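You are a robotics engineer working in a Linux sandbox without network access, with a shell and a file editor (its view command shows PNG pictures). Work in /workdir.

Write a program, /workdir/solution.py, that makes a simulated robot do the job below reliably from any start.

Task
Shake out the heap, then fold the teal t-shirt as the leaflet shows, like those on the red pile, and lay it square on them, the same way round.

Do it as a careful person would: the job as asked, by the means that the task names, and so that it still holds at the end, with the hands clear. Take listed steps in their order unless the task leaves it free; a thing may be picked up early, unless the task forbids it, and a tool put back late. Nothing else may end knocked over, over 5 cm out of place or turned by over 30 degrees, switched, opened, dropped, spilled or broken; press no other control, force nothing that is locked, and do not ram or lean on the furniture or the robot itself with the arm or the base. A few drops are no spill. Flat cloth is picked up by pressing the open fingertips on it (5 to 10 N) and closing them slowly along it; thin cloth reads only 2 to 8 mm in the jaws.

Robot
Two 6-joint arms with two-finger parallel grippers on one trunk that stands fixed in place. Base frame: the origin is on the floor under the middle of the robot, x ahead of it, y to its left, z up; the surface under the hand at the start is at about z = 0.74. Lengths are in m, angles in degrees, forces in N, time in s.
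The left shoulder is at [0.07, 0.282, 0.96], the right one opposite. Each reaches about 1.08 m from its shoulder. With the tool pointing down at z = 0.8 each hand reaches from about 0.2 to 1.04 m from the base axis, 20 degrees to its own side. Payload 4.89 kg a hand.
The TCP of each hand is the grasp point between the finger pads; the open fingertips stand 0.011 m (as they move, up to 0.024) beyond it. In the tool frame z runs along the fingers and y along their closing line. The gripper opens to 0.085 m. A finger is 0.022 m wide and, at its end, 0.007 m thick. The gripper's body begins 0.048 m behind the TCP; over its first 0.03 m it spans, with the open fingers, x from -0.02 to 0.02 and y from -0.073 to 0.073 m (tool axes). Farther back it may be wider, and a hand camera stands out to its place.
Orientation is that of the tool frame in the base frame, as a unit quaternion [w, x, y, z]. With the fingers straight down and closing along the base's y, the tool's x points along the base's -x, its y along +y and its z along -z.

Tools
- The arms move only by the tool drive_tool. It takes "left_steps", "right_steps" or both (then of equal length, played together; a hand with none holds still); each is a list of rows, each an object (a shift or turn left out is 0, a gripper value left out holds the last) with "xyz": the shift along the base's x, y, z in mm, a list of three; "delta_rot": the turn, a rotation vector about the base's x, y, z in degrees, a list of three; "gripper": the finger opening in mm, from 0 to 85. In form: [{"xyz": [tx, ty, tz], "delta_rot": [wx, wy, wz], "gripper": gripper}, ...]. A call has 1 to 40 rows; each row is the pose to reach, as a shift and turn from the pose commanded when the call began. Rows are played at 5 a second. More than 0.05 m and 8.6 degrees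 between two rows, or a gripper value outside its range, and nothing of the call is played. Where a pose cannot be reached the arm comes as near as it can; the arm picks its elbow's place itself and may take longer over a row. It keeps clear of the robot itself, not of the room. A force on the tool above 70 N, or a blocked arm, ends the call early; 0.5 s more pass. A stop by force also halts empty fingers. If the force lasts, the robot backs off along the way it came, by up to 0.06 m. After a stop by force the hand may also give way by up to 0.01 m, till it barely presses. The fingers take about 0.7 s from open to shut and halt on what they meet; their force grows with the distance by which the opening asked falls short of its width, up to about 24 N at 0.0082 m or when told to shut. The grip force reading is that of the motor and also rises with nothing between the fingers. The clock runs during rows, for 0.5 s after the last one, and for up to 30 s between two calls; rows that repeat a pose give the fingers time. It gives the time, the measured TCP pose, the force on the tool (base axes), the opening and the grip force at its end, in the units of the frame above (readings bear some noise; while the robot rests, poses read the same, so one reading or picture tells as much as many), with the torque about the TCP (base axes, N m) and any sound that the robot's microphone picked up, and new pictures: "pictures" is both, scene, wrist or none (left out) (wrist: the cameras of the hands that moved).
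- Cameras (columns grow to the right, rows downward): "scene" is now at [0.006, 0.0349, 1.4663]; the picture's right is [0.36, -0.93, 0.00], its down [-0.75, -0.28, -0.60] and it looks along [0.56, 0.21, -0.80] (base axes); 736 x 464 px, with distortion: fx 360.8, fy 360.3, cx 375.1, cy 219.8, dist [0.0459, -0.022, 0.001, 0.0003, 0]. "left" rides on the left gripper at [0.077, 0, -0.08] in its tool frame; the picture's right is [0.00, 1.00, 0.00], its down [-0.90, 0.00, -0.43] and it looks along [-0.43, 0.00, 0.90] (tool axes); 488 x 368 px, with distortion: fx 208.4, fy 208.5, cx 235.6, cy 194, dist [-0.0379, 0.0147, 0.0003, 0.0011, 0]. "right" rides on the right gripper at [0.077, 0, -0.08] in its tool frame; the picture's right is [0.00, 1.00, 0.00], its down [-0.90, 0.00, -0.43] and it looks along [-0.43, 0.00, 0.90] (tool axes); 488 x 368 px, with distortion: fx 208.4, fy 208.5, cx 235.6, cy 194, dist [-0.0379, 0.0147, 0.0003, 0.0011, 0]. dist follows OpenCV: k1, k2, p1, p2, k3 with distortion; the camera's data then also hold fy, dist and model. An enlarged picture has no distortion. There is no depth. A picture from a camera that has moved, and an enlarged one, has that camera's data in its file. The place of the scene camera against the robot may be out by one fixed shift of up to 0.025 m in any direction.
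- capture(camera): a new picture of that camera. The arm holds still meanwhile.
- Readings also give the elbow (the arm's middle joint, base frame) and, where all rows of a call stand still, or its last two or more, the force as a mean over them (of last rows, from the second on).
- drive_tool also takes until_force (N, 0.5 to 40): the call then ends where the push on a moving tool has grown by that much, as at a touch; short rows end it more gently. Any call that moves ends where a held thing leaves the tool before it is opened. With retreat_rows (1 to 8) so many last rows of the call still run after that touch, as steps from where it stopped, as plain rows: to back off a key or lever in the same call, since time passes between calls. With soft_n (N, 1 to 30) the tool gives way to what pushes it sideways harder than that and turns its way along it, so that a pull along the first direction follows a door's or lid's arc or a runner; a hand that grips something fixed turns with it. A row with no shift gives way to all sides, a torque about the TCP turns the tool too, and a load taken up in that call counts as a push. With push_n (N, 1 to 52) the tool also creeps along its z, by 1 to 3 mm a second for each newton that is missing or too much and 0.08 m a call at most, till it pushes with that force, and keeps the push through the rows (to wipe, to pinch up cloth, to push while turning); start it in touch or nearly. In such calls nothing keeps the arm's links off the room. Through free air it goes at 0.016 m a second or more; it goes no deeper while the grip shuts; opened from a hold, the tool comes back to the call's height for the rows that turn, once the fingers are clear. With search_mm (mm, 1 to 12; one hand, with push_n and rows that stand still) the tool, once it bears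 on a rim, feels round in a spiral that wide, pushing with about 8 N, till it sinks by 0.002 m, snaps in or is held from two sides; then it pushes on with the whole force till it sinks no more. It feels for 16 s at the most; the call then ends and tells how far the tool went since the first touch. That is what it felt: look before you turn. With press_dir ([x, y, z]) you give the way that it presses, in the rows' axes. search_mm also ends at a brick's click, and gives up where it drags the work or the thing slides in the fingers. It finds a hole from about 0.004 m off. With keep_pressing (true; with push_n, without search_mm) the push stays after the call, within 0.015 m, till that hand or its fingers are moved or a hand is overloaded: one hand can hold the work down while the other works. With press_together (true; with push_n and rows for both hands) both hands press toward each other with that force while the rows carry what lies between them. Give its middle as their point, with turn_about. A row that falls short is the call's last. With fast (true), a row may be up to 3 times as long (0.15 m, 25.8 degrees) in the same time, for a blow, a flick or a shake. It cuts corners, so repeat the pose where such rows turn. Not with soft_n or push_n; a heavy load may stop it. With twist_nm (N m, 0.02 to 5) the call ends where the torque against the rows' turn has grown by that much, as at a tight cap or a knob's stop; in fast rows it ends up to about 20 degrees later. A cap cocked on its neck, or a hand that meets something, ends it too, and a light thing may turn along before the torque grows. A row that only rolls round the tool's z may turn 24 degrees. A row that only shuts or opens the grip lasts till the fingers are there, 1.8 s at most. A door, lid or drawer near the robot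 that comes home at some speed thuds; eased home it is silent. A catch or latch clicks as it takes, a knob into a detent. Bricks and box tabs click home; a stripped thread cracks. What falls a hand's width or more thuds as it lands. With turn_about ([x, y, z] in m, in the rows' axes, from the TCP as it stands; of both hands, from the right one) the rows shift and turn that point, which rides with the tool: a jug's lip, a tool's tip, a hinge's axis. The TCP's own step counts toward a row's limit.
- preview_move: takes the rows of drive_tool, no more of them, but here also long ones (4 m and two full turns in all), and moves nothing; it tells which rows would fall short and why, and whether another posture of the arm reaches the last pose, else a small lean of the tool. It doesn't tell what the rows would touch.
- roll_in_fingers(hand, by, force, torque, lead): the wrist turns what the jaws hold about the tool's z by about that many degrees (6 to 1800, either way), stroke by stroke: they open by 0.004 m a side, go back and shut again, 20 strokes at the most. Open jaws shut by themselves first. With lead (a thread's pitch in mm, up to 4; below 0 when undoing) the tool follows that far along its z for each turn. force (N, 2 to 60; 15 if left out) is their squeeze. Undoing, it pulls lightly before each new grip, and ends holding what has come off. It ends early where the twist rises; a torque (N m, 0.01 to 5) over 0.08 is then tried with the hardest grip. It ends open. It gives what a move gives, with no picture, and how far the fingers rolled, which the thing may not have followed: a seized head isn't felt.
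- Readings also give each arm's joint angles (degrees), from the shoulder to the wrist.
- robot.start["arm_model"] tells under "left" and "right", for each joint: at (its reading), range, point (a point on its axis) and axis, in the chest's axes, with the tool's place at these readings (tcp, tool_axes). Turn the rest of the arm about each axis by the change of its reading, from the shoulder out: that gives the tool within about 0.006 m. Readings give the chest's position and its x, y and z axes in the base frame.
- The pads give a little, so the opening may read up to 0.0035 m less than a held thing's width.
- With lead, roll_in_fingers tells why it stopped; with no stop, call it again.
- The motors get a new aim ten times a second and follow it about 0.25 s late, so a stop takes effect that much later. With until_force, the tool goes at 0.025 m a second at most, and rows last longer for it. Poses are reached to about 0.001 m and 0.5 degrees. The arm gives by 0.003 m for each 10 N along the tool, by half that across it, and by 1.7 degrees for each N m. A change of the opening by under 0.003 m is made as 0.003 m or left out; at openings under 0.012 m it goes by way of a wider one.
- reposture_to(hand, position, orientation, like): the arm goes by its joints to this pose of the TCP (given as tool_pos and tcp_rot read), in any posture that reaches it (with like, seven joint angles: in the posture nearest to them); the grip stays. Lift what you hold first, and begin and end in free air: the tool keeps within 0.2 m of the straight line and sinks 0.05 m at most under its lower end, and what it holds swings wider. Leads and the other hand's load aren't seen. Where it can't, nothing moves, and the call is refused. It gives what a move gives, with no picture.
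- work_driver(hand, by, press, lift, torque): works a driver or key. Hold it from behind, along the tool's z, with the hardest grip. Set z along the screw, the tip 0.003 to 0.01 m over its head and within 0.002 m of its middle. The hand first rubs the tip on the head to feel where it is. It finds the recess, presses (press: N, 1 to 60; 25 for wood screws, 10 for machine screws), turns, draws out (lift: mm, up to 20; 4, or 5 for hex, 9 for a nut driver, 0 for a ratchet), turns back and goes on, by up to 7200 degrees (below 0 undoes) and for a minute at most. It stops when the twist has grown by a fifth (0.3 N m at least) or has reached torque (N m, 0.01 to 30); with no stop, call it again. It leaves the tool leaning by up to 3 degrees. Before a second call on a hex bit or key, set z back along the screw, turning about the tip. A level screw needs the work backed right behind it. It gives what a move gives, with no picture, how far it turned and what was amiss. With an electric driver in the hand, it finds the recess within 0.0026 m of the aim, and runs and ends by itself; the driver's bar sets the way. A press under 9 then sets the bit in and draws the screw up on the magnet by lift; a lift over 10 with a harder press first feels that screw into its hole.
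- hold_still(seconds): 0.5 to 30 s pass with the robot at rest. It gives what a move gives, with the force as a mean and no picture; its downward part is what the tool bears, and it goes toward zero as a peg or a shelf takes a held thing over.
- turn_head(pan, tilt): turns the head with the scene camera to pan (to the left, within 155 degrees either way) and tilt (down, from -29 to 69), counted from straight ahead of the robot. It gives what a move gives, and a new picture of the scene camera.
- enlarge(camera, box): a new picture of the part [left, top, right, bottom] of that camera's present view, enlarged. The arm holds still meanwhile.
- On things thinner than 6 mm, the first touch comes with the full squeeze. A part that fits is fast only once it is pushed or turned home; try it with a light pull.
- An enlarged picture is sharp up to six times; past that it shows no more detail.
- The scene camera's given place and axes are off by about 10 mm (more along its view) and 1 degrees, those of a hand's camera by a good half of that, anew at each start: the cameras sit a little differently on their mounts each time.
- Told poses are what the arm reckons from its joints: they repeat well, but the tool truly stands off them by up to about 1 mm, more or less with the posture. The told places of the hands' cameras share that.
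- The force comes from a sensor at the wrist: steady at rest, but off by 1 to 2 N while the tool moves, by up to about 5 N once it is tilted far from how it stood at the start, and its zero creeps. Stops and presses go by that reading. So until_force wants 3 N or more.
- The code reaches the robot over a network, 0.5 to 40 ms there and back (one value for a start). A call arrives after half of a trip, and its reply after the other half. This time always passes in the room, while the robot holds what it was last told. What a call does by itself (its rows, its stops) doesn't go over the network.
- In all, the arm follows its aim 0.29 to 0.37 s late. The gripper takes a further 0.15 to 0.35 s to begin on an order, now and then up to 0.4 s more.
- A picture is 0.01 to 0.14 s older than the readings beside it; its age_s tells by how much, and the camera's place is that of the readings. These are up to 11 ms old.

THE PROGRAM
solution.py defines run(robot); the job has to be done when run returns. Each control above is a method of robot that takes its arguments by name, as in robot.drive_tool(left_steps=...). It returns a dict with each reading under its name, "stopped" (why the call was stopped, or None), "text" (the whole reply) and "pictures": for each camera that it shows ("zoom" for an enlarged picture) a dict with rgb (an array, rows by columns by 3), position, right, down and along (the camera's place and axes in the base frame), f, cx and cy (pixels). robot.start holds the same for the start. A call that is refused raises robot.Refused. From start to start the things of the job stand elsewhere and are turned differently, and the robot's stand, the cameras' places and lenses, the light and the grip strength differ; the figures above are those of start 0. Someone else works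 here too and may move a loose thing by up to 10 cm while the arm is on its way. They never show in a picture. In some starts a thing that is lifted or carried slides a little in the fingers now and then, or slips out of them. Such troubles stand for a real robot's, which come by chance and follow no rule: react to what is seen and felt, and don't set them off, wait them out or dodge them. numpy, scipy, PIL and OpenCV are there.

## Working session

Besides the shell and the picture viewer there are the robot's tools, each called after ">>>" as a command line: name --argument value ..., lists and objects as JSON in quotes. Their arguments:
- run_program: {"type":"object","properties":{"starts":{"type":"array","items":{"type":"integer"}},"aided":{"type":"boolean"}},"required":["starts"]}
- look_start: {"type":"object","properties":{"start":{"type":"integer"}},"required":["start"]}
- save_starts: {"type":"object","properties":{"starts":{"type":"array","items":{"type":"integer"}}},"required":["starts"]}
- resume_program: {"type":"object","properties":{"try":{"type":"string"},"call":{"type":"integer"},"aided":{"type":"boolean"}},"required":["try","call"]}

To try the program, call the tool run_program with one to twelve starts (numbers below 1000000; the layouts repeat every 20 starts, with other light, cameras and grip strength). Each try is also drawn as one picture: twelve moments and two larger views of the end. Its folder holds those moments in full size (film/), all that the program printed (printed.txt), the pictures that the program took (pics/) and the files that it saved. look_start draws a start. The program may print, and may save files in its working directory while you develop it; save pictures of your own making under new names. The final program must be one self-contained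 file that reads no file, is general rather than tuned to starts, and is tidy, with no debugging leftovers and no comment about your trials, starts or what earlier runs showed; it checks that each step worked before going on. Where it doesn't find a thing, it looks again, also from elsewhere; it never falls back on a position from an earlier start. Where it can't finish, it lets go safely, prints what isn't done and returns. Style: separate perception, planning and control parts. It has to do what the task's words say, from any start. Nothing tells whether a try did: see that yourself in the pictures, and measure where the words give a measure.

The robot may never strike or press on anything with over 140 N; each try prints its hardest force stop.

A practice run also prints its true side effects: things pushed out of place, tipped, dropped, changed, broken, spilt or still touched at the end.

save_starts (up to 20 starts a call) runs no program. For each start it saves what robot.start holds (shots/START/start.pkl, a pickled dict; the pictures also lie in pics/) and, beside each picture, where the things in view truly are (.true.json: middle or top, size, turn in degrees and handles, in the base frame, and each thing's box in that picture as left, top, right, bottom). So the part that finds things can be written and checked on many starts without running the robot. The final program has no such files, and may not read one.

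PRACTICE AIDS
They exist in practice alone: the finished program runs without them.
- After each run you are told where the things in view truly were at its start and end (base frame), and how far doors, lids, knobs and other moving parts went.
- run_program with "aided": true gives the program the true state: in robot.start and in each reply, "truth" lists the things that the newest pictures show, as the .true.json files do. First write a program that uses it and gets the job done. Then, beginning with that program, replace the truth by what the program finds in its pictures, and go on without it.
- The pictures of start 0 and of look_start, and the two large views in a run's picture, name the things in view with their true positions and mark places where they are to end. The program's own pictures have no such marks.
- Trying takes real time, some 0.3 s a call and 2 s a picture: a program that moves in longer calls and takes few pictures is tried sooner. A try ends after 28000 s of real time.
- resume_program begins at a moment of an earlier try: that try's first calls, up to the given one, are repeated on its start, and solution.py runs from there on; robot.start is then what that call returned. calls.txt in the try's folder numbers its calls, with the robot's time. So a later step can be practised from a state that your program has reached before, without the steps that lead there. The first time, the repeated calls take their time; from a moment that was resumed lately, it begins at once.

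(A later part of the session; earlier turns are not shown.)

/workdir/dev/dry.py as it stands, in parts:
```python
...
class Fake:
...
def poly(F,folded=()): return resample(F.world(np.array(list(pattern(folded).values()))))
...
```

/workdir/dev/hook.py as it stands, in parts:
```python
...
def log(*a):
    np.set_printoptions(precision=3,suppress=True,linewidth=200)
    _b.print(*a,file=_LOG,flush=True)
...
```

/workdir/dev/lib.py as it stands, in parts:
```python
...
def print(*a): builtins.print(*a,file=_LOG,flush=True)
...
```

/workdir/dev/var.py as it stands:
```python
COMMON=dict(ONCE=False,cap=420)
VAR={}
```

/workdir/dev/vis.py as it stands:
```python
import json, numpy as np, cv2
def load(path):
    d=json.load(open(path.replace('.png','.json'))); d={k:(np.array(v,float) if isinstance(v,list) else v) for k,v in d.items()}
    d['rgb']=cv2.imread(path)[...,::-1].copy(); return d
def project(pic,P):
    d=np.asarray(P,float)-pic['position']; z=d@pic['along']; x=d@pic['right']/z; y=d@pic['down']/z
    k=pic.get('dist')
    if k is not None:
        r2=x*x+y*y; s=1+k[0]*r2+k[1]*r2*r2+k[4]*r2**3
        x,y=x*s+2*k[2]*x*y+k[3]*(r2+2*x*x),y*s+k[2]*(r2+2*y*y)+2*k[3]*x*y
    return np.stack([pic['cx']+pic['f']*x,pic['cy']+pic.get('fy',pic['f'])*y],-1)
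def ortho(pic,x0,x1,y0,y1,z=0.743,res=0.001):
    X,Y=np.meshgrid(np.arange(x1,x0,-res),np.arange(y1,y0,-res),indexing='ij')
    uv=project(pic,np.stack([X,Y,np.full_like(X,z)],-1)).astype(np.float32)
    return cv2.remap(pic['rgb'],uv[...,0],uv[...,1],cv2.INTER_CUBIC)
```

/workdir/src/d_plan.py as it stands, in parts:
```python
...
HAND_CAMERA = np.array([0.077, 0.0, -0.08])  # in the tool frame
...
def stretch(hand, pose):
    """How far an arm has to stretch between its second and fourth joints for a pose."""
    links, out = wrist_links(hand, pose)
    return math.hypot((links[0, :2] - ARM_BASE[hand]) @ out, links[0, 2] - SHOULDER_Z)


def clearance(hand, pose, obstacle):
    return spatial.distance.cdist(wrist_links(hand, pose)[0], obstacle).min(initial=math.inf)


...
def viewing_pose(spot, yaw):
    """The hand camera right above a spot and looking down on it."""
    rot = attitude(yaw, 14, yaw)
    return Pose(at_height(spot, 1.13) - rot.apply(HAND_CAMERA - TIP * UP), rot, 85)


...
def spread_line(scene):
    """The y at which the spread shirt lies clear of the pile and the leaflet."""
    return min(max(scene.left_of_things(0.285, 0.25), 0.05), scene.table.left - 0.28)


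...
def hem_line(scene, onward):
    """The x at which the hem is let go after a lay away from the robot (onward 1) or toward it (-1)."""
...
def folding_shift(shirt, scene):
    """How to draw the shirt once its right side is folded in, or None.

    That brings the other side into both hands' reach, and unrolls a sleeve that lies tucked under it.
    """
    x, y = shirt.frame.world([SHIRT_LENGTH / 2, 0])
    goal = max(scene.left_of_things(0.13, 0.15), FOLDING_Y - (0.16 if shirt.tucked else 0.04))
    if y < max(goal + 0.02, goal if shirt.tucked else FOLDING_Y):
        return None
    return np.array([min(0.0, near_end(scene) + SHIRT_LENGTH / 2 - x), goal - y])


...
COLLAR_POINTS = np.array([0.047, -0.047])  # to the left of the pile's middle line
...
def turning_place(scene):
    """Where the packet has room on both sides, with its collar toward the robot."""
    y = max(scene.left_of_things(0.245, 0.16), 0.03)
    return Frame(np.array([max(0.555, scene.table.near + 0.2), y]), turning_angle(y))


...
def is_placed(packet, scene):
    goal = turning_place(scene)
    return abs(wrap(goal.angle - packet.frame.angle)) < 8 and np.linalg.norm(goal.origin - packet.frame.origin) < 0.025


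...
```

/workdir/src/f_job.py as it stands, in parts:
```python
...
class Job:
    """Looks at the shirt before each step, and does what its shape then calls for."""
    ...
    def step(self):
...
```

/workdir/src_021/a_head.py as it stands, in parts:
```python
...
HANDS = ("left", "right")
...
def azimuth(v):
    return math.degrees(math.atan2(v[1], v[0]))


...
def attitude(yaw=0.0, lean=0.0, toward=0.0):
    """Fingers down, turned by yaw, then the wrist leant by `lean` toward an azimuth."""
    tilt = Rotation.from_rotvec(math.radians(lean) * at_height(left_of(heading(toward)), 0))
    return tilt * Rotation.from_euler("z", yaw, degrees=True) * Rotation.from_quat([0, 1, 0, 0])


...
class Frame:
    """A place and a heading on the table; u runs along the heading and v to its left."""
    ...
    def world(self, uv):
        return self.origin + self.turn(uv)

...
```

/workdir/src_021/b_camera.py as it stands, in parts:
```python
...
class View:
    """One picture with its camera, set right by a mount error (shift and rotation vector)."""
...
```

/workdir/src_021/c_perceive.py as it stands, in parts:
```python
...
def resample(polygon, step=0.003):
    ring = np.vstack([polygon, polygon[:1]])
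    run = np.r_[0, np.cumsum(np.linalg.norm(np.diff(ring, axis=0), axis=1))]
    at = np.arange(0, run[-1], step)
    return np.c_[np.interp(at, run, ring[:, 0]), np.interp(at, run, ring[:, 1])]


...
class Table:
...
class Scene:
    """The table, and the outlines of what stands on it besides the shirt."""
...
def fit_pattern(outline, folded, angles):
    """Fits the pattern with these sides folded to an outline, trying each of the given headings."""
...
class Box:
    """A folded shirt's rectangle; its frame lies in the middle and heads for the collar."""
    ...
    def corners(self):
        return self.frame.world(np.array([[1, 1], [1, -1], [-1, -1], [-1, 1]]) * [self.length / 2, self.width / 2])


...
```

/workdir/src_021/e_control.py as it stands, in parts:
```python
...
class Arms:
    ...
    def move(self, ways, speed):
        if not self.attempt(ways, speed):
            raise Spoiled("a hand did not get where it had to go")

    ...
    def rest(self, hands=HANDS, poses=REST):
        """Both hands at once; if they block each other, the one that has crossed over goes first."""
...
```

View /workdir/v/a.png

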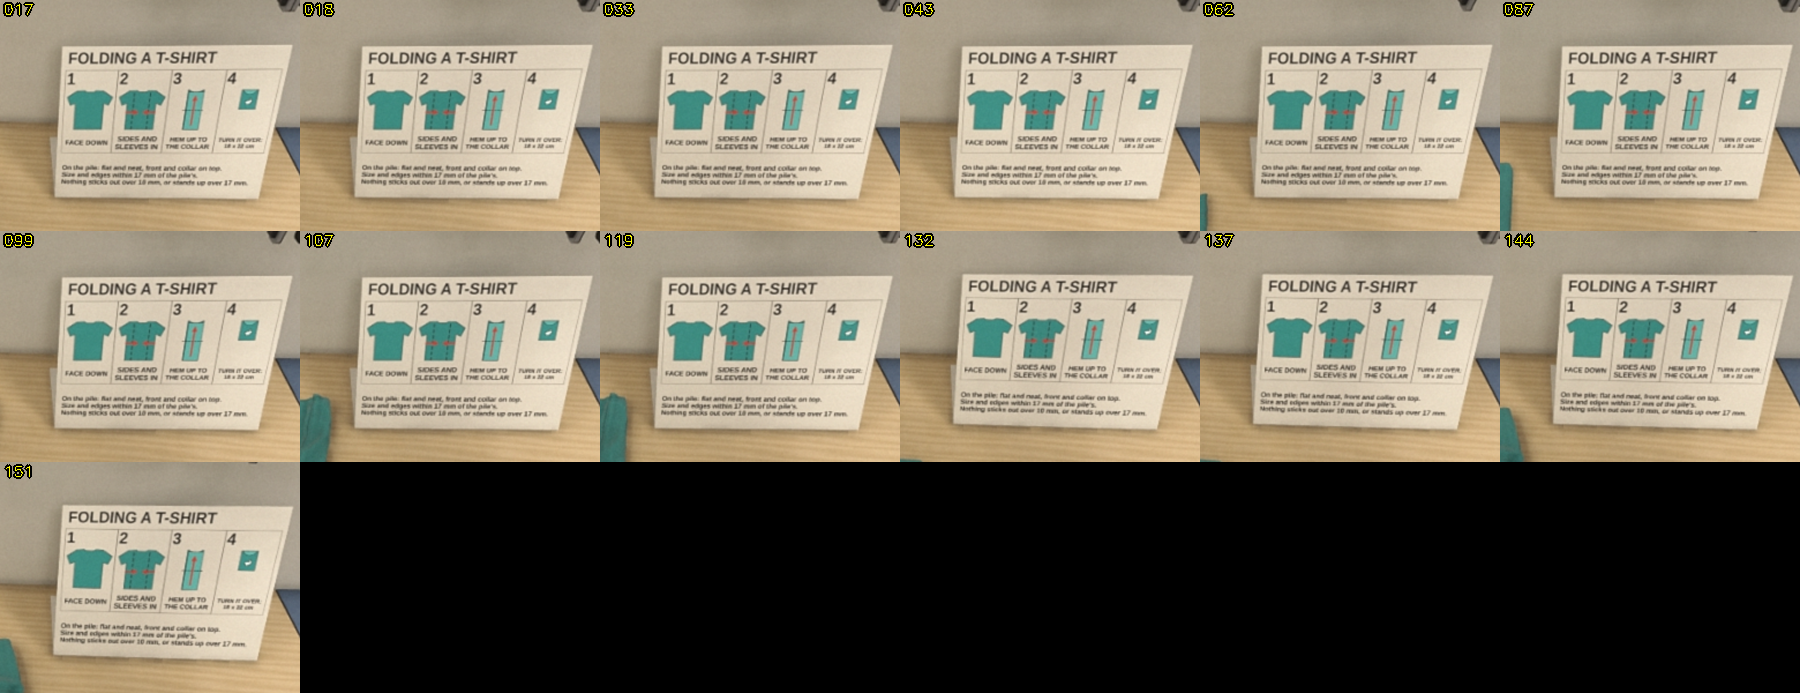

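```bash
cd /workdir && cat dev/dry.py; python dev/dry.py > /tmp/dry0.txt 2>&1; wc -l /tmp/dry0.txt; head -40 /tmp/dry0.txt | cut -c1-220
```

```text
# kinematic dry run of the planning and control code with made-up outlines
import sys,glob,pickle; sys.path.insert(0,'dev')
exec(''.join(open(f).read() for f in sorted(glob.glob('src/[a-z]_*.py'))))
from vis import load
class Fake:
    class Refused(Exception): pass
    def __init__(s):
        s.start={}; s.t=0
        for h in HANDS: s.start.update({h+'_tool_pos':REST[h].tcp,h+'_tcp_rot':[0,0,1,0],h+'_opening':0.085})
        s.start['stopped']=None; s.r=dict(s.start); s.pic=load(sorted(glob.glob('runs/008_start3/pics/*scene*.png'))[-1])
    def drive_tool(s,fast=False,**k):
        r=dict(s.r)
        for h in HANDS:
            rows=k.get(h+'_steps')
            if not rows: continue
            assert 1<=len(rows)<=40
            w,x,y,z=r[h+'_tcp_rot']; R=Rotation.from_quat([x,y,z,w]); P=np.array(r[h+'_tool_pos']); lp,lr=np.zeros(3),Rotation.identity(); st=[]
            for row in rows:
                p,q=np.array(row['xyz'])/1000,Rotation.from_rotvec(row['delta_rot'],degrees=True); m=3 if fast else 1
                assert np.linalg.norm(p-lp)<0.05*m and np.degrees((q*lr.inv()).magnitude())<8.6*m,(p-lp,fast)
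                lp,lr=p,q; st.append(stretch(h,Pose(P+p+(q*R).apply([0,0,TIP]),q*R)))
                c=clearance(h,Pose(P+p+(q*R).apply([0,0,TIP]),q*R),j.arms.obstacles)
                if c<0.062: print('  close',h,round(c,3),(P+p).round(2),[f.name for f in __import__('traceback').extract_stack()][-6:-2])
                if 'gripper' in row: r[h+'_opening']=max(0.003,row['gripper']/1000)
            if max(st)>0.815 or min(st)<0.14: print('  reach',h,round(min(st),3),round(max(st),3),(P+p).round(2),[f.name for f in __import__('traceback').extract_stack()][-6:-2])
            x,y,z,w=(q*R).as_quat(); r[h+'_tcp_rot']=[w,x,y,z]; r[h+'_tool_pos']=P+p; n=len(rows)
        s.t+=n*0.2+0.5; s.r=r; return r
    def preview_move(s,**k):
        assert all(len(v)<=40 for v in k.values()); return {}
    def capture(s,camera): return {'pictures':{camera:s.pic}}
    def enlarge(s,**k): return {'pictures':{'zoom':s.pic}}
def poly(F,folded=()): return resample(F.world(np.array(list(pattern(folded).values()))))
exec(open('dev/var.py').read())
_wr=within_reach
def within_reach(h,p,o):
    r=_wr(h,p,o); a=np.degrees((r.rot*p.rot.inv()).magnitude())
    if a>1 and clearance(h,p,o)<ARM_CLEARANCE: print('    leant',h,round(a),p.tip.round(2),'gap %.3f'%clearance(h,p,o),[f.name for f in __import__('traceback').extract_stack()][-7:-3])
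    return r
for near,left,pc,pa,lc,la,flip in((0.204,0.6,(0.41,-0.237),-18,(0.731,-0.302),9,0),(0.204,0.6,(0.41,-0.237),-18,(0.731,-0.302),9,1),(0.28,0.62,(0.48,-0.23),30,(0.818,-0.356),-4,1),(0.2,0.42,(0.4,-0.54),6,(0.783,-0.426),5,0),(0.3,0.45,(0.56,-0.37),30,(0.84,-0.349),-2,1),(0.2,0.45,(0.46,-0.363),3,(0.766,-0.338),-5,0),(0.2,0.45,(0.479,-0.402),-23,(0.761,-0.515),-3,0),(0.2,0.6,(0.411,-0.362),-9,(0.749,-0.272),2,1)):
    r=Fake(); j=Job(r); j.eyes.wide=r.pic; j.view=View(r.pic); P=Box(Frame(np.array(pc),pa),.229,.189)
    j.scene=Scene(Table(near,near+.7,left),resample(Box(Frame(np.array(lc),la),.193,.42).corners(),0.01),resample(P.corners())); j.arms.obstacles=j.scene.obstacles
    y=spread_line(j.scene); x0=hem_line(j.scene,1 if flip else -1)+(0.025 if flip else -0.025); F=Frame(np.array([x0,y]),180*flip); print('case',near,y,F,'gap %.3f'%clearance('right',Pose(over((.722,.024),0),attitude()),j.arms.obstacles))
    heap=resample(np.array([[near+.12,.2],[near+.12,.38],[near+.33,.38],[near+.33,.2]])); tr=resample(np.array([[near+.24,.35],[near+.14,0.1],[near+.24,-.06],[near+.34,0.1]]))
    rt=1 if flip else -1; sh=folding_shift(fit_pattern(poly(F,[rt]),[rt],[F.angle]),j.scene); F2=Frame(F.origin+(0 if sh is None else sh),F.angle)
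    B=Box(Frame(F2.world([.33,0]),F.angle),.225,.188); T=Box(turning_place(j.scene),.225,.188)
    diag=resample(np.array([[.36,y+.24],[.36,y-.24],[.68,y-.12],[.62,y+.12]]))
    seq=[heap,tr,tr,diag,resample(np.array([[.68,y+.166],[.68,y-.166],[.45,y-.166],[.36,y-.25],[.36,y+.25],[.45,y+.166]])),poly(F),poly(F,[rt])]+([poly(F2,[rt])] if sh is not None else [])+[poly(F2,[1,-1]),resample(B.corners())]+([] if is_placed(B,j.scene) else [resample(T.corners())])+[resample(T.corners())]
    def look(height=0,hands=HANDS): j.arms.rest(hands); return seq.pop(0)
    def measure(spot,mask,h):
        for yaw in(-80,100): pose=viewing_pose(spot,yaw); j.arms.move({"right": [replace(pose, rot=attitude(10)), pose] if yaw > 0 else pose}, 0.6)
        return [resample(P.corners())]*2
    j.look=look; j.measure=measure; j.survey=lambda:None; collar_heading=lambda o:pa; find_hem_corner=lambda v,o:None; crease_share=lambda v,b:0; blobs=lambda *a:[]; collar_points=lambda o,f:COLLAR_POINTS; hanging_depth=lambda *a:.15
    shares=[0.0 if flip else 0.02,0,0.1]; print_share=lambda v:shares.pop(0)
    while not j.done: j.step()
    print('done',r.t,len(seq))
65 /tmp/dry0.txt
case 0.204 0.17263925265707358 Frame(origin=array([0.3277371 , 0.17263925]), angle=0) gap 0.052
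    leant left 4 [0.73 0.43 1.11] gap 0.067 ['step', 'shake_out', 'lay_by_corners', 'move']
    leant right 4 [ 0.73 -0.08  1.11] gap 0.068 ['step', 'shake_out', 'lay_by_corners', 'move']
    leant left 4 [0.73 0.43 1.11] gap 0.067 ['step', 'shake_out', 'lay_by_corners', 'move']
    leant right 4 [ 0.73 -0.08  1.11] gap 0.068 ['step', 'shake_out', 'lay_by_corners', 'move']
    leant left 40 [0.82 0.31 1.2 ] gap 0.011 ['step', 'shake_out', 'lay_by_hem', 'move']
    leant left 16 [0.76 0.31 1.13] gap 0.036 ['step', 'shake_out', 'lay_by_hem', 'move']
    leant right 40 [0.82 0.03 1.2 ] gap 0.021 ['step', 'shake_out', 'lay_by_hem', 'move']
    leant right 18 [0.76 0.03 1.13] gap 0.035 ['step', 'shake_out', 'lay_by_hem', 'move']
    leant right 4 [ 0.64 -0.05  0.74] gap 0.064 ['fold_side', 'fold', 'pinch', 'move']
done 190.09999999999994 0
case 0.204 0.17263925265707358 Frame(origin=array([0.697     , 0.17263925]), angle=180) gap 0.052
    leant left 4 [0.73 0.43 1.11] gap 0.067 ['step', 'shake_out', 'lay_by_corners', 'move']
    leant right 4 [ 0.73 -0.08  1.11] gap 0.068 ['step', 'shake_out', 'lay_by_corners', 'move']
    leant left 4 [0.73 0.43 1.11] gap 0.067 ['step', 'shake_out', 'lay_by_corners', 'move']
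    leant right 4 [ 0.73 -0.08  1.11] gap 0.068 ['step', 'shake_out', 'lay_by_corners', 'move']
    leant left 10 [0.65 0.31 1.2 ] gap 0.029 ['step', 'shake_out', 'lay_by_hem', 'move']
    leant right 12 [0.65 0.03 1.2 ] gap 0.027 ['step', 'shake_out', 'lay_by_hem', 'move']
    leant right 2 [0.7  0.04 0.75] gap 0.071 ['shake_out', 'lay_by_hem', 'stroke', 'move']
done 186.69999999999993 0
case 0.28 0.19408940065762942 Frame(origin=array([0.773    , 0.1940894]), angle=180) gap 0.163
done 185.69999999999993 0
case 0.2 0.05 Frame(origin=array([0.285, 0.05 ]), angle=0) gap 0.122
    leant left 4 [0.73 0.3  1.11] gap 0.065 ['step', 'shake_out', 'lay_by_corners', 'move']
    leant right 4 [ 0.73 -0.2   1.11] gap 0.067 ['step', 'shake_out', 'lay_by_corners', 'move']
    leant left 4 [0.73 0.31 1.11] gap 0.065 ['step', 'shake_out', 'lay_by_corners', 'move']
    leant right 4 [ 0.73 -0.21  1.11] gap 0.066 ['step', 'shake_out', 'lay_by_corners', 'move']
    leant left 36 [0.78 0.19 1.2 ] gap 0.011 ['step', 'shake_out', 'lay_by_hem', 'move']
    leant left 12 [0.71 0.19 1.13] gap 0.048 ['step', 'shake_out', 'lay_by_hem', 'move']
    leant right 36 [ 0.78 -0.09  1.2 ] gap 0.013 ['step', 'shake_out', 'lay_by_hem', 'move']
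    leant right 12 [ 0.71 -0.09  1.13] gap 0.050 ['step', 'shake_out', 'lay_by_hem', 'move']
done 182.79999999999993 0
case 0.3 0.11399557862888396 Frame(origin=array([0.793     , 0.11399558]), angle=180) gap 0.176
    leant right 4 [ 0.67 -0.46  0.81] gap 0.066 ['<module>', 'step', 'turn_onto_pile', 'slip_out']
done 186.29999999999995 0
case 0.2 0.1290013255751819 Frame(origin=array([0.30382895, 0.12900133]), angle=0) gap 0.119
    leant left 4 [0.73 0.38 1.11] gap 0.065 ['step', 'shake_out', 'lay_by_corners', 'move']
    leant right 4 [ 0.73 -0.12  1.11] gap 0.067 ['step', 'shake_out', 'lay_by_corners', 'move']
    leant left 4 [0.73 0.38 1.11] gap 0.065 ['step', 'shake_out', 'lay_by_corners', 'move']
    leant right 4 [ 0.73 -0.13  1.11] gap 0.066 ['step', 'shake_out', 'lay_by_corners', 'move']
```

```bash
cd /workdir && ls shots | head -30 | tr '\n' ' '; python - <<'E'
import json,glob
for s in range(20):
    f=sorted(glob.glob(f'/workdir/shots/{s}/pics/*scene*.true.json'))
    if not f: print(s,'none'); continue
    d=json.load(open(f[0])); d=d if isinstance(d,list) else d.get('things',d)
    if s==0: print(d)
E
grep -h '  cal' runs/0{15,16,17,19,20,21}_*/log.txt | wc -l
```

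```text
0 1 10 11 12 13 14 15 16 17 18 19 2 3 4 5 6 7 8 9 [{'name': 'teal t-shirt', 'centre': [0.455, 0.301, 0.772], 'corners': [[0.357, 0.345, 0.742], [0.526, 0.201, 0.744], [0.556, 0.25, 0.744], [0.407, 0.418, 0.748]], 'top_z': 0.851, 'own_corners': [[0.534, 0.305, 0.741], [0.462, 0.296, 0.741], [0.406, 0.399, 0.741], [0.51, 0.224, 0.741]], 'lies_open': 0.2, 'neck': [0.371, 0.323, 0.745], 'box': [288, 181, 389, 249]}, {'name': 'folded red t-shirt', 'centre': [0.479, -0.232, 0.771], 'size': [0.189, 0.229, 0.021], 'yaw': -60.0, 'tilt': 0, 'foot_top_z': [0.761, 0.782], 'box': [523, 231, 651, 334]}, {'name': 'folded red t-shirt', 'centre': [0.485, -0.228, 0.75], 'size': [0.189, 0.229, 0.021], 'yaw': -63.0, 'tilt': 0, 'foot_top_z': [0.738, 0.762], 'box': [517, 238, 630, 334]}, {'name': 't-shirt leaflet', 'centre': [0.818, -0.356, 0.873], 'size': [0.42, 0.193, 0.265], 'yaw': -94.0, 'tilt': 0, 'foot_top_z': [0.74, 1.005], 'box': [542, 72, 772, 245]}]
72
```

```bash
cd /workdir && cat > dev/dry2.py <<'E'
# dry run over the 20 true layouts: how near the hand cameras and wrists come to the leaflet
import sys,glob,json,re,traceback
src=open('dev/dry.py').read()
exec(src[:src.index('_wr=within_reach')].replace("if c<0.062: print('  close'","cam=P+p+(q*R).apply(HAND_CAMERA); g=np.linalg.norm(j.scene.leaflet_face-cam,axis=1).min(); NEAR.append((g,h,(P+p).round(2).tolist(),[f.name for f in traceback.extract_stack()][-6:-2]))\n                if c<0.062: print('  close'"))
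_wr=within_reach
def within_reach(h,p,o):
    r=_wr(h,p,o); a=np.degrees((r.rot*p.rot.inv()).magnitude())
    if a>3 and p.tip[2]<0.752: print('    leant',h,round(a),p.tip.round(2),'gap %.3f stretch %.3f'%(clearance(h,p,o),stretch(h,p)),[f.name for f in traceback.extract_stack()][-7:-3])
    return r
TABLES={}
for f in glob.glob('runs/0[12]*_start*/log.txt'):
    m=re.search(r'near=np.float64\(([\d.]+)\), far=np.float64\(([\d.]+)\), left=np.float64\(([\d.]+)',open(f).read())
    if m: TABLES.setdefault(int(f.split('start')[1].split('/')[0])%20,[]).append([float(x) for x in m.groups()])
for k in range(20):
  d={t['name']:t for t in reversed(json.load(open(sorted(glob.glob(f'shots/{k}/pics/*scene*.true.json'))[0])))}
  if 't-shirt leaflet' not in d or k not in TABLES: print(k,'skip',k in TABLES); continue
  L,Pi,Te=d['t-shirt leaflet'],d['folded red t-shirt'],d['teal t-shirt']; table=Table(*np.median(TABLES[k],0)); near=table.near; pa=Pi['yaw']+90
  for flip in ((0,1) if Te['lies_open']<.5 else ('flat',)):
    NEAR=[]; r=Fake(); j=Job(r); j.eyes.wide=r.pic; j.view=View(r.pic); P=Box(Frame(np.array(Pi['centre'][:2]),pa),.229,.189)
    j.scene=Scene(table,resample(Box(Frame(np.array(L['centre'][:2]),L['yaw']+90),.193,.42).corners(),0.01),resample(P.corners())); j.arms.obstacles=j.scene.obstacles
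    y=spread_line(j.scene); print('case',k,flip,'y %.3f'%y)
    if flip=='flat':
        h0=np.mean(Te['own_corners'][:2],0)[:2]; F=Frame(h0,azimuth(np.array(Te['neck'][:2])-h0)); rt=-1; seq=[]; shares=[0,0.1]
    else:
        F=Frame(np.array([hem_line(j.scene,1 if flip else -1)+(0.04 if flip else -0.025),y]),180*flip); rt=1 if flip else -1; shares=[0.0 if flip else 0.02,0,0.1]
        heap=resample(np.array([[near+.12,.2],[near+.12,.38],[near+.33,.38],[near+.33,.2]])); tr=resample(np.array([[near+.24,.35],[near+.14,0.1],[near+.24,-.06],[near+.34,0.1]]))
        seq=[heap,tr,tr,resample(np.array([[.36,y+.24],[.36,y-.24],[.68,y-.12],[.62,y+.12]])),resample(np.array([[.68,y+.166],[.68,y-.166],[.45,y-.166],[.36,y-.25],[.36,y+.25],[.45,y+.166]]))]
    fit=fit_pattern(poly(F,[rt]),[rt],[F.angle]); fit.tucked=[] if flip=='flat' else [-rt]; sh=folding_shift(fit,j.scene); F2=Frame(F.origin+(0 if sh is None else sh),F.angle)
    B=Box(Frame(F2.world([.33,0]),F.angle),.225,.188); T=Box(turning_place(j.scene),.225,.188)
    seq+=[poly(F),poly(F2,[rt]),poly(F2,[1,-1]),resample(B.corners())]+([] if is_placed(B,j.scene) else [resample(T.corners())])+[resample(T.corners())]
    def look(height=0,hands=HANDS): j.arms.rest(hands); return seq.pop(0)
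    def measure(spot,mask,h):
        for yaw in(-80,100): pose=viewing_pose(spot,yaw); j.arms.move({"right": [replace(pose, rot=attitude(10)), pose] if yaw > 0 else pose}, 0.6)
        return [resample(P.corners())]*2
    j.look=look; j.measure=measure; j.survey=lambda:None; collar_heading=lambda o:pa; find_hem_corner=lambda v,o:None; crease_share=lambda v,b:0; blobs=lambda *a:[]; collar_points=lambda o,f:COLLAR_POINTS; hanging_depth=lambda *a:.15
    print_share=lambda v:shares.pop(0)
    try:
        while not j.done: j.step()
    except Exception as e: print('   FAIL',repr(e))
    seen=set()
    for g,h,p,st in sorted(NEAR):
        if g<0.045 and tuple(st) not in seen: seen.add(tuple(st)); print('   cam %.3f'%g,h,p,st)
E
python dev/dry2.py 2>&1 | cut -c1-170
```

```text
Traceback (most recent call last):
  File "/workdir/dev/dry2.py", line 15, in <module>
    d={t['name']:t for t in reversed(json.load(open(sorted(glob.glob(f'shots/{k}/pics/*scene*.true.json'))[0])))}
       ~^^^^^^^^
TypeError: string indices must be integers, not 'str'
```

```bash
cd /workdir && sed -i "s|reversed(json.load(open(sorted(glob.glob(f'shots/{k}/pics/\*scene\*.true.json'))\[0\])))|reversed(json.load(open(sorted(glob.glob(f'shots/{k}/pics/*scene*.true.json'))[0]))['things'])|" dev/dry2.py && python dev/dry2.py 2>&1 | cut -c1-170
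```

```text
case 0 0 y 0.192
case 0 1 y 0.192
case 1 flat y 0.050
case 2 0 y 0.067
   cam 0.009 right [0.71, -0.11, 0.81] ['stroke_hem', 'stroke', 'move', 'attempt']
   cam 0.009 right [0.7, -0.11, 0.81] ['fold_hem', 'fold', 'move', 'attempt']
   cam 0.041 right [0.65, -0.11, 0.79] ['step', 'fold_hem', 'fold', 'set_grip']
case 2 1 y 0.067
   cam 0.009 right [0.7, -0.11, 0.79] ['fold_hem', 'fold', 'move', 'attempt']
   cam 0.011 right [0.72, -0.11, 0.8] ['fold', 'pinch', 'move', 'attempt']
   cam 0.017 right [0.72, -0.11, 0.77] ['fold_hem', 'fold', 'pinch', 'pinch']
   cam 0.042 right [0.71, -0.07, 0.79] ['shake_out', 'lay_by_hem', 'move', 'attempt']
   cam 0.042 right [0.71, -0.07, 0.79] ['step', 'shake_out', 'lay_by_hem', 'set_grip']
case 3 flat y 0.078
case 4 0 y 0.186
case 4 1 y 0.186
   cam 0.042 right [0.72, -0.02, 0.77] ['fold', 'pinch', 'move', 'attempt']
   cam 0.042 right [0.72, -0.02, 0.77] ['fold_hem', 'fold', 'pinch', 'pinch']
case 5 flat y 0.129
case 6 flat y 0.050
case 7 0 y 0.050
case 7 1 y 0.050
case 8 flat y 0.090
case 9 0 y 0.059
   cam 0.028 right [0.7, -0.11, 0.85] ['fold_hem', 'fold', 'move', 'attempt']
   cam 0.036 right [0.72, -0.11, 0.83] ['stroke_hem', 'stroke', 'move', 'attempt']
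   cam 0.039 right [0.65, -0.11, 0.79] ['step', 'fold_hem', 'fold', 'set_grip']
case 9 1 y 0.059
    leant right 6 [ 0.75 -0.07  0.75] gap 0.055 stretch 0.660 ['shake_out', 'lay_by_hem', 'stroke', 'move']
    leant right 4 [ 0.74 -0.09  0.74] gap 0.059 stretch 0.652 ['fold_side', 'fold', 'pinch', 'move']
   cam 0.031 right [0.72, -0.11, 0.84] ['fold', 'pinch', 'move', 'attempt']
   cam 0.034 right [0.68, -0.11, 0.8] ['fold_hem', 'fold', 'move', 'attempt']
case 10 flat y 0.064
case 11 0 y 0.173
    leant right 4 [ 0.64 -0.05  0.74] gap 0.064 stretch 0.578 ['fold_side', 'fold', 'pinch', 'move']
   cam 0.020 right [0.7, -0.0, 0.85] ['fold_hem', 'fold', 'move', 'attempt']
   cam 0.024 right [0.66, -0.0, 0.79] ['step', 'fold_hem', 'fold', 'set_grip']
   cam 0.025 right [0.67, -0.0, 0.79] ['stroke_hem', 'stroke', 'move', 'attempt']
   cam 0.044 right [0.71, -0.03, 0.91] ['step', 'look', 'rest', 'attempt']
case 11 1 y 0.173
   cam 0.020 right [0.69, -0.0, 0.82] ['fold', 'pinch', 'move', 'attempt']
   cam 0.024 right [0.67, -0.0, 0.79] ['fold_hem', 'fold', 'move', 'attempt']
   cam 0.035 right [0.69, -0.0, 0.77] ['fold_hem', 'fold', 'pinch', 'pinch']
case 12 flat y 0.083
case 13 flat y 0.155
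case 14 flat y 0.089
case 15 0 y 0.191
   cam 0.009 right [0.72, 0.02, 0.81] ['stroke_hem', 'stroke', 'move', 'attempt']
   cam 0.009 right [0.7, 0.02, 0.81] ['fold_hem', 'fold', 'move', 'attempt']
   cam 0.041 right [0.66, 0.02, 0.79] ['step', 'fold_hem', 'fold', 'set_grip']
case 15 1 y 0.191
   cam 0.012 right [0.72, 0.02, 0.8] ['fold', 'pinch', 'move', 'attempt']
   cam 0.013 right [0.7, 0.02, 0.79] ['fold_hem', 'fold', 'move', 'attempt']
   cam 0.014 right [0.72, 0.02, 0.77] ['fold_hem', 'fold', 'pinch', 'pinch']
   cam 0.039 right [0.72, 0.05, 0.79] ['shake_out', 'lay_by_hem', 'move', 'attempt']
   cam 0.039 right [0.72, 0.05, 0.79] ['step', 'shake_out', 'lay_by_hem', 'set_grip']
case 16 flat y 0.069
case 17 flat y 0.114
case 18 0 y 0.086
   cam 0.038 right [0.71, -0.09, 0.79] ['stroke_hem', 'stroke', 'move', 'attempt']
   cam 0.045 right [0.7, -0.09, 0.81] ['fold_hem', 'fold', 'move', 'attempt']
case 18 1 y 0.086
   cam 0.023 right [0.72, -0.09, 0.77] ['fold', 'pinch', 'move', 'attempt']
   cam 0.023 right [0.72, -0.09, 0.77] ['fold_hem', 'fold', 'pinch', 'pinch']
   cam 0.041 right [0.76, -0.05, 0.8] ['shake_out', 'lay_by_hem', 'move', 'attempt']
case 19 flat y 0.050
```

```bash
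cd /workdir && sed -i 's/scene.left_of_things(0.13, 0.15)/scene.left_of_things(0.13, 0.182)/' src/d_plan.py && python dev/dry2.py 2>&1 | cut -c1-170 | grep -B1 -v '^case' | grep -v '^--'; grep -n -B3 -A12 'def folding_shift' src/d_plan.py; for s in 151 155; do grep -A12 '> fold_side' runs/021_start$s/log.txt | grep -E '^>|drive' | cut -c1-190; done | head -60
```

```text
case 2 0 y 0.067
   cam 0.038 right [0.71, -0.07, 0.81] ['stroke_hem', 'stroke', 'move', 'attempt']
   cam 0.038 right [0.7, -0.07, 0.81] ['fold_hem', 'fold', 'move', 'attempt']
case 2 1 y 0.067
   cam 0.037 right [0.7, -0.07, 0.79] ['fold_hem', 'fold', 'move', 'attempt']
   cam 0.038 right [0.72, -0.07, 0.8] ['fold', 'pinch', 'move', 'attempt']
   cam 0.040 right [0.72, -0.07, 0.77] ['fold_hem', 'fold', 'pinch', 'pinch']
   cam 0.042 right [0.71, -0.07, 0.79] ['shake_out', 'lay_by_hem', 'move', 'attempt']
   cam 0.042 right [0.71, -0.07, 0.79] ['step', 'shake_out', 'lay_by_hem', 'set_grip']
case 9 1 y 0.059
    leant right 6 [ 0.75 -0.07  0.75] gap 0.055 stretch 0.660 ['shake_out', 'lay_by_hem', 'stroke', 'move']
    leant right 4 [ 0.74 -0.09  0.74] gap 0.059 stretch 0.652 ['fold_side', 'fold', 'pinch', 'move']
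case 11 0 y 0.173
    leant right 4 [ 0.64 -0.05  0.74] gap 0.064 stretch 0.578 ['fold_side', 'fold', 'pinch', 'move']
   cam 0.045 right [0.71, -0.0, 0.91] ['step', 'look', 'rest', 'attempt']
case 15 0 y 0.191
   cam 0.038 right [0.72, 0.05, 0.81] ['stroke_hem', 'stroke', 'move', 'attempt']
   cam 0.038 right [0.7, 0.05, 0.81] ['fold_hem', 'fold', 'move', 'attempt']
case 15 1 y 0.191
   cam 0.039 right [0.72, 0.05, 0.8] ['fold', 'pinch', 'move', 'attempt']
   cam 0.039 right [0.72, 0.05, 0.79] ['shake_out', 'lay_by_hem', 'move', 'attempt']
   cam 0.039 right [0.72, 0.05, 0.79] ['step', 'shake_out', 'lay_by_hem', 'set_grip']
   cam 0.040 right [0.7, 0.05, 0.79] ['fold_hem', 'fold', 'move', 'attempt']
   cam 0.040 right [0.72, 0.05, 0.77] ['fold_hem', 'fold', 'pinch', 'pinch']
case 18 1 y 0.086
   cam 0.041 right [0.76, -0.05, 0.8] ['shake_out', 'lay_by_hem', 'move', 'attempt']
   cam 0.042 right [0.72, -0.06, 0.77] ['fold', 'pinch', 'move', 'attempt']
   cam 0.042 right [0.72, -0.06, 0.77] ['fold_hem', 'fold', 'pinch', 'pinch']
252-    return -1 if abs(wrap(angle)) < 90 else 1
253-
254-
255:def folding_shift(shirt, scene):
256-    """How to draw the shirt once its right side is folded in, or None.
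257-
258-    That brings the other side into both hands' reach, and unrolls a sleeve that lies tucked under it.
259-    """
260-    x, y = shirt.frame.world([SHIRT_LENGTH / 2, 0])
261-    goal = max(scene.left_of_things(0.13, 0.182), FOLDING_Y - (0.16 if shirt.tucked else 0.04))
262-    if y < max(goal + 0.02, goal if shirt.tucked else FOLDING_Y):
263-        return None
264-    return np.array([min(0.0, near_end(scene) + SHIRT_LENGTH / 2 - x), goal - y])
265-
266-
267-@dataclass
> fold_side
  #121 drive t=203.0 r=2624 l[0.408, -0.031, 0.844] F[-0.2, 0.9, 0.1] o30.1 g0.0 r[0.701, 0.026, 0.844] F[-0.4, -0.4, 0.0] o30.1 g0.0
  #122 drive t=204.3 r=2629 l[0.41, -0.031, 0.769] F[0.2, 0.7, 0.4] o30.1 g0.0 r[0.701, 0.026, 0.768] F[-0.6, -0.2, 0.1] o30.1 g0.0
  #123 drive t=210.4 r=2718 l[0.41, -0.032, 0.767] F[-0.8, 1.8, 7.1] o3.8 g10.9 r[0.702, 0.027, 0.766] F[0.1, 0.9, 6.7] o3.5 g10.0
  #124 drive t=213.5 r=2819 l[0.431, 0.197, 0.778] F[0.1, 1.3, 2.5] o3.5 g10.2 r[0.706, 0.095, 0.779] F[-0.4, -1.4, 0.5] o3.2 g8.6
  #125 drive t=215.0 r=2843 l[0.431, 0.197, 0.778] F[0.3, 1.1, 2.4] o21.7 g0.0 r[0.706, 0.095, 0.778] F[-0.7, -1.7, 0.0] o22.4 g0.1
  #126 drive t=216.7 r=2863 l[0.434, 0.241, 0.838] F[0.1, 1.7, 1.3] o21.7 g0.2 r[0.709, 0.139, 0.838] F[-0.4, -1.4, 0.2] o22.4 g0.0
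  #127 drive t=220.0 r=2883 l[0.45, 0.257, 0.834] F[-0.2, 0.3, 0.0] o0.0 g34.9
> step
> look 0.003
  #128 drive t=221.8 r=2886 l[0.55, 0.29, 1.224] F[-0.4, 0.4, -0.3] o0.0 g35.0 r[0.55, -0.29, 1.223] F[-0.5, -0.7, -0.4] o22.4 g0.1
> fold_side
> draw_right 1
  #131 drive t=224.1 r=2891 l[0.407, 0.117, 0.85] F[0.7, 0.5, 0.8] o24.8 g0.1 r[0.626, 0.101, 0.851] F[0.3, -0.1, -0.2] o25.2 g0.1
  #132 drive t=225.4 r=2898 l[0.407, 0.116, 0.77] F[0.3, 0.6, 1.4] o24.8 g0.0 r[0.628, 0.1, 0.771] F[0.1, 0.4, 0.7] o25.2 g0.2
  #133 drive t=228.2 r=2933 l[0.404, 0.018, 0.768] F[0.4, 2.6, 3.2] o24.8 g0.4 r[0.625, 0.003, 0.768] F[0.0, 1.6, 4.2] o25.2 g0.2
  #134 drive t=229.3 r=2944 l[0.404, 0.019, 0.846] F[-0.3, 0.8, 0.0] o24.8 g0.1 r[0.624, 0.002, 0.845] F[-0.2, -0.3, -0.6] o25.2 g0.1
> step
> look 0.003
  #135 drive t=231.0 r=2946 l[0.55, 0.29, 1.224] F[0.2, 0.7, 0.0] o24.8 g0.0 r[0.55, -0.289, 1.225] F[0.0, -0.1, -0.6] o25.2 g0.1
> fold_side
  #138 drive t=233.5 r=2950 l[0.717, 0.198, 0.844] F[0.2, 0.2, 0.2] o30.1 g0.0 r[0.439, 0.293, 0.843] F[0.0, 0.2, 0.0] o30.4 g0.1
  #139 drive t=234.8 r=2956 l[0.718, 0.197, 0.769] F[-0.4, 0.1, 0.9] o30.1 g0.0 r[0.44, 0.293, 0.769] F[-0.3, -0.1, 0.0] o30.4 g0.0
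  #140 drive t=240.9 r=3024 l[0.718, 0.197, 0.767] F[-2.2, 0.9, 8.7] o3.2 g43.5 r[0.44, 0.294, 0.766] F[0.8, 0.6, 7.0] o3.2 g13.4
  #141 drive t=244.1 r=3060 l[0.709, 0.097, 0.78] F[0.1, -0.2, -0.4] o3.2 g43.4 r[0.425, 0.045, 0.778] F[-0.6, 1.1, 0.4] o3.2 g11.8
  #142 drive t=245.4 r=3073 l[0.709, 0.097, 0.779] F[0.1, -0.1, -1.0] o22.0 g0.1 r[0.425, 0.045, 0.778] F[-0.8, 0.8, 0.6] o22.0 g0.0
  #143 drive t=247.1 r=3085 l[0.704, 0.052, 0.84] F[0.2, -0.7, -1.5] o22.0 g0.0 r[0.422, 0.0, 0.837] F[-1.1, 0.6, -0.4] o22.0 g0.1
  #144 drive t=250.4 r=3097 r[0.434, -0.016, 0.834] F[-0.4, -0.2, -0.6] o0.0 g33.2
> step
> look 0.003
  #145 drive t=252.6 r=3099 l[0.55, 0.29, 1.224] F[0.2, 0.2, -0.1] o22.0 g0.1 r[0.55, -0.29, 1.224] F[-0.3, -0.2, -0.5] o0.0 g33.2
> fold_side
  #72 drive t=115.1 r=1976 l[0.43, -0.021, 0.843] F[0.8, -0.2, 0.5] o30.0 g0.1 r[0.725, 0.048, 0.844] F[0.3, 0.4, 0.0] o30.0 g0.0
  #73 drive t=116.4 r=1979 l[0.431, -0.021, 0.77] F[0.2, -0.1, 0.5] o30.0 g0.0 r[0.726, 0.048, 0.769] F[0.3, 1.0, -0.1] o30.0 g0.1
  #74 drive t=122.5 r=2050 l[0.431, -0.022, 0.766] F[0.8, -0.5, 6.4] o4.0 g7.6 r[0.727, 0.049, 0.767] F[0.1, 1.8, 7.3] o2.4 g12.3
  #75 drive t=125.5 r=2084 l[0.44, 0.204, 0.778] F[-1.8, -0.7, 0.9] o3.6 g6.8 r[0.726, 0.12, 0.78] F[-0.1, 0.6, 0.0] o2.4 g11.6
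  #76 drive t=127.0 r=2097 l[0.44, 0.204, 0.778] F[-2.1, -1.2, 0.4] o22.1 g0.1 r[0.726, 0.12, 0.78] F[0.3, 0.3, -0.1] o22.3 g0.0
  #77 drive t=128.7 r=2109 l[0.441, 0.249, 0.838] F[-2.1, -0.9, -0.9] o21.6 g0.0 r[0.726, 0.163, 0.839] F[1.0, 0.1, -0.1] o22.3 g0.1
  #78 drive t=132.0 r=2124 l[0.456, 0.265, 0.835] F[0.3, -0.2, -0.2] o0.0 g27.0
> step
> look 0.003
  #79 drive t=134.0 r=2129 l[0.55, 0.29, 1.224] F[-0.7, -0.4, 0.1] o0.0 g26.6 r[0.549, -0.29, 1.224] F[-0.1, 1.0, 0.7] o22.3 g0.0
> fold_side
> draw_right 1
  #82 drive t=136.2 r=2133 l[0.422, 0.128, 0.85] F[0.4, -0.1, 0.0] o24.8 g0.2 r[0.643, 0.121, 0.85] F[0.1, 0.3, 0.3] o25.2 g0.1
  #83 drive t=137.5 r=2138 l[0.423, 0.128, 0.77] F[0.3, -0.3, 1.0] o24.8 g0.0 r[0.643, 0.121, 0.77] F[0.0, 0.8, 0.2] o25.2 g0.0
  #84 drive t=140.2 r=2164 l[0.406, 0.035, 0.768] F[0.0, 1.3, 3.0] o24.8 g0.3 r[0.626, 0.028, 0.768] F[0.0, 2.5, 3.9] o25.2 g0.1
  #85 drive t=141.4 r=2173 l[0.406, 0.035, 0.847] F[-0.1, -0.3, -0.1] o24.8 g0.1 r[0.626, 0.028, 0.846] F[0.1, 0.9, -0.5] o25.2 g0.0
> step
> look 0.003
  #86 drive t=143.1 r=2182 l[0.55, 0.29, 1.224] F[0.3, -0.5, -0.1] o24.8 g0.2 r[0.55, -0.29, 1.224] F[0.0, 0.1, 0.0] o25.2 g0.0
> fold_side
  #89 drive t=145.7 r=2187 l[0.714, 0.232, 0.844] F[-0.1, -0.8, 0.2] o30.0 g0.1 r[0.426, 0.307, 0.843] F[0.2, 1.0, -0.1] o30.4 g0.0
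  #90 drive t=147.0 r=2192 l[0.714, 0.231, 0.769] F[0.3, 0.0, 0.8] o30.0 g0.0 r[0.426, 0.308, 0.77] F[0.3, -0.2, 0.2] o30.4 g0.0
  #91 drive t=153.1 r=2299 l[0.715, 0.231, 0.766] F[-2.2, -0.4, 9.0] o4.8 g9.7 r[0.427, 0.308, 0.767] F[1.2, 1.7, 6.7] o4.0 g9.9
  #92 drive t=156.2 r=2347 l[0.71, 0.119, 0.78] F[1.9, -0.1, 0.2] o4.3 g9.3 r[0.426, 0.057, 0.778] F[0.5, 1.3, -0.3] o3.6 g9.3
  #93 drive t=157.4 r=2363 l[0.71, 0.119, 0.78] F[1.8, 0.4, 0.5] o21.6 g0.0 r[0.426, 0.057, 0.777] F[0.4, 0.8, -0.5] o21.6 g0.0
  #94 drive t=159.1 r=2381 l[0.709, 0.075, 0.839] F[2.0, -0.1, -0.9] o21.6 g0.2 r[0.425, 0.012, 0.837] F[0.3, -0.2, 0.1] o21.6 g0.1
  #95 drive t=162.4 r=2405 r[0.439, -0.003, 0.833] F[0.6, 0.0, -1.0] o0.0 g26.4
> step
```

```bash
cd /workdir && cat src/[a-z]_*.py > /tmp/final.py && python -m pyflakes /tmp/final.py 2>&1 | head; awk 'length>120 {print FILENAME": "FNR": "length": "$0}' src/*.py; python - <<'E'
import re,ast
s=open('/tmp/final.py').read(); t=ast.parse(s)
names=set()
for n in ast.walk(t):
    if isinstance(n,(ast.FunctionDef,ast.ClassDef)): names.add(n.name)
for n in t.body:
    if isinstance(n,ast.Assign):
        for x in ast.walk(n.targets[0]):
            if isinstance(x,ast.Name): names.add(x.id)
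    if isinstance(n,(ast.Import,ast.ImportFrom)):
        for a in n.names: names.add(a.asname or a.name)
print([n for n in names if len(re.findall(r'\b'+n+r'\b',s))<2])
E
```

```text
python3.13: No module named pyflakes
src/c_perceive.py: 394: 123:         "it is off the pile's edges": np.abs(pile.frame.turn_back(corners - pile.corners())).max() > 0.022 or bare > 0.001,
src/d_plan.py: 169: 123:     grasps = {hand: corner_grasp(hand, outline, side * outline[:, 1] - below, scene, tried) for hand, side in SIDE.items()}
src/d_plan.py: 244: 122: FOLD_ARC = [(0.15, 0.30, 0.0), (0.35, 0.62, 0.2), (0.5, 0.75, 0.45), (0.7, 0.60, 0.7), (0.88, 0.30, 0.9), (1.0, 0.0, 1.0)]
src/d_plan.py: 354: 122:     return [pose.moved(at_height(reach * onward, rise)) for reach, rise in ((0.02, 0.006), (0.045, 0.016), (0.045, 0.06))]
src/d_plan.py: 389: 124:     steps = [(share, share * (turn + beyond)) for share in shares] + [(1, turn + beyond - k * back) for k in (0, 0.5, 1, 1)]
src/d_plan.py: 467: 122:     """Fingertips on the shoulders, then on the chest, draw the front so that the collar's points come to their places."""
src/d_plan.py: 470: 124:         start, travel = np.clip(SIDE[hand] * point + 0.015, 0.04, 0.07), np.clip(SIDE[hand] * (goal - point), -0.025, 0.025)
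src/f_job.py: 280: 122:         self.view = self.eyes.around([over((x, y + aside), height) for aside in (-0.27, 0.27) for height in (0.04, 0.52)])
src/f_job.py: 338: 122:         self.arms.play({hand: [self.arms.pose(hand).moved(at_height(share * shift, 0)) for share in np.linspace(0, 1, 10)]
src/f_job.py: 380: 122:         view = self.eyes.around([tip + [0, aside, rise] for tip in tips for aside in (-0.1, 0.1) for rise in (0.1, -0.3)])
[]
```

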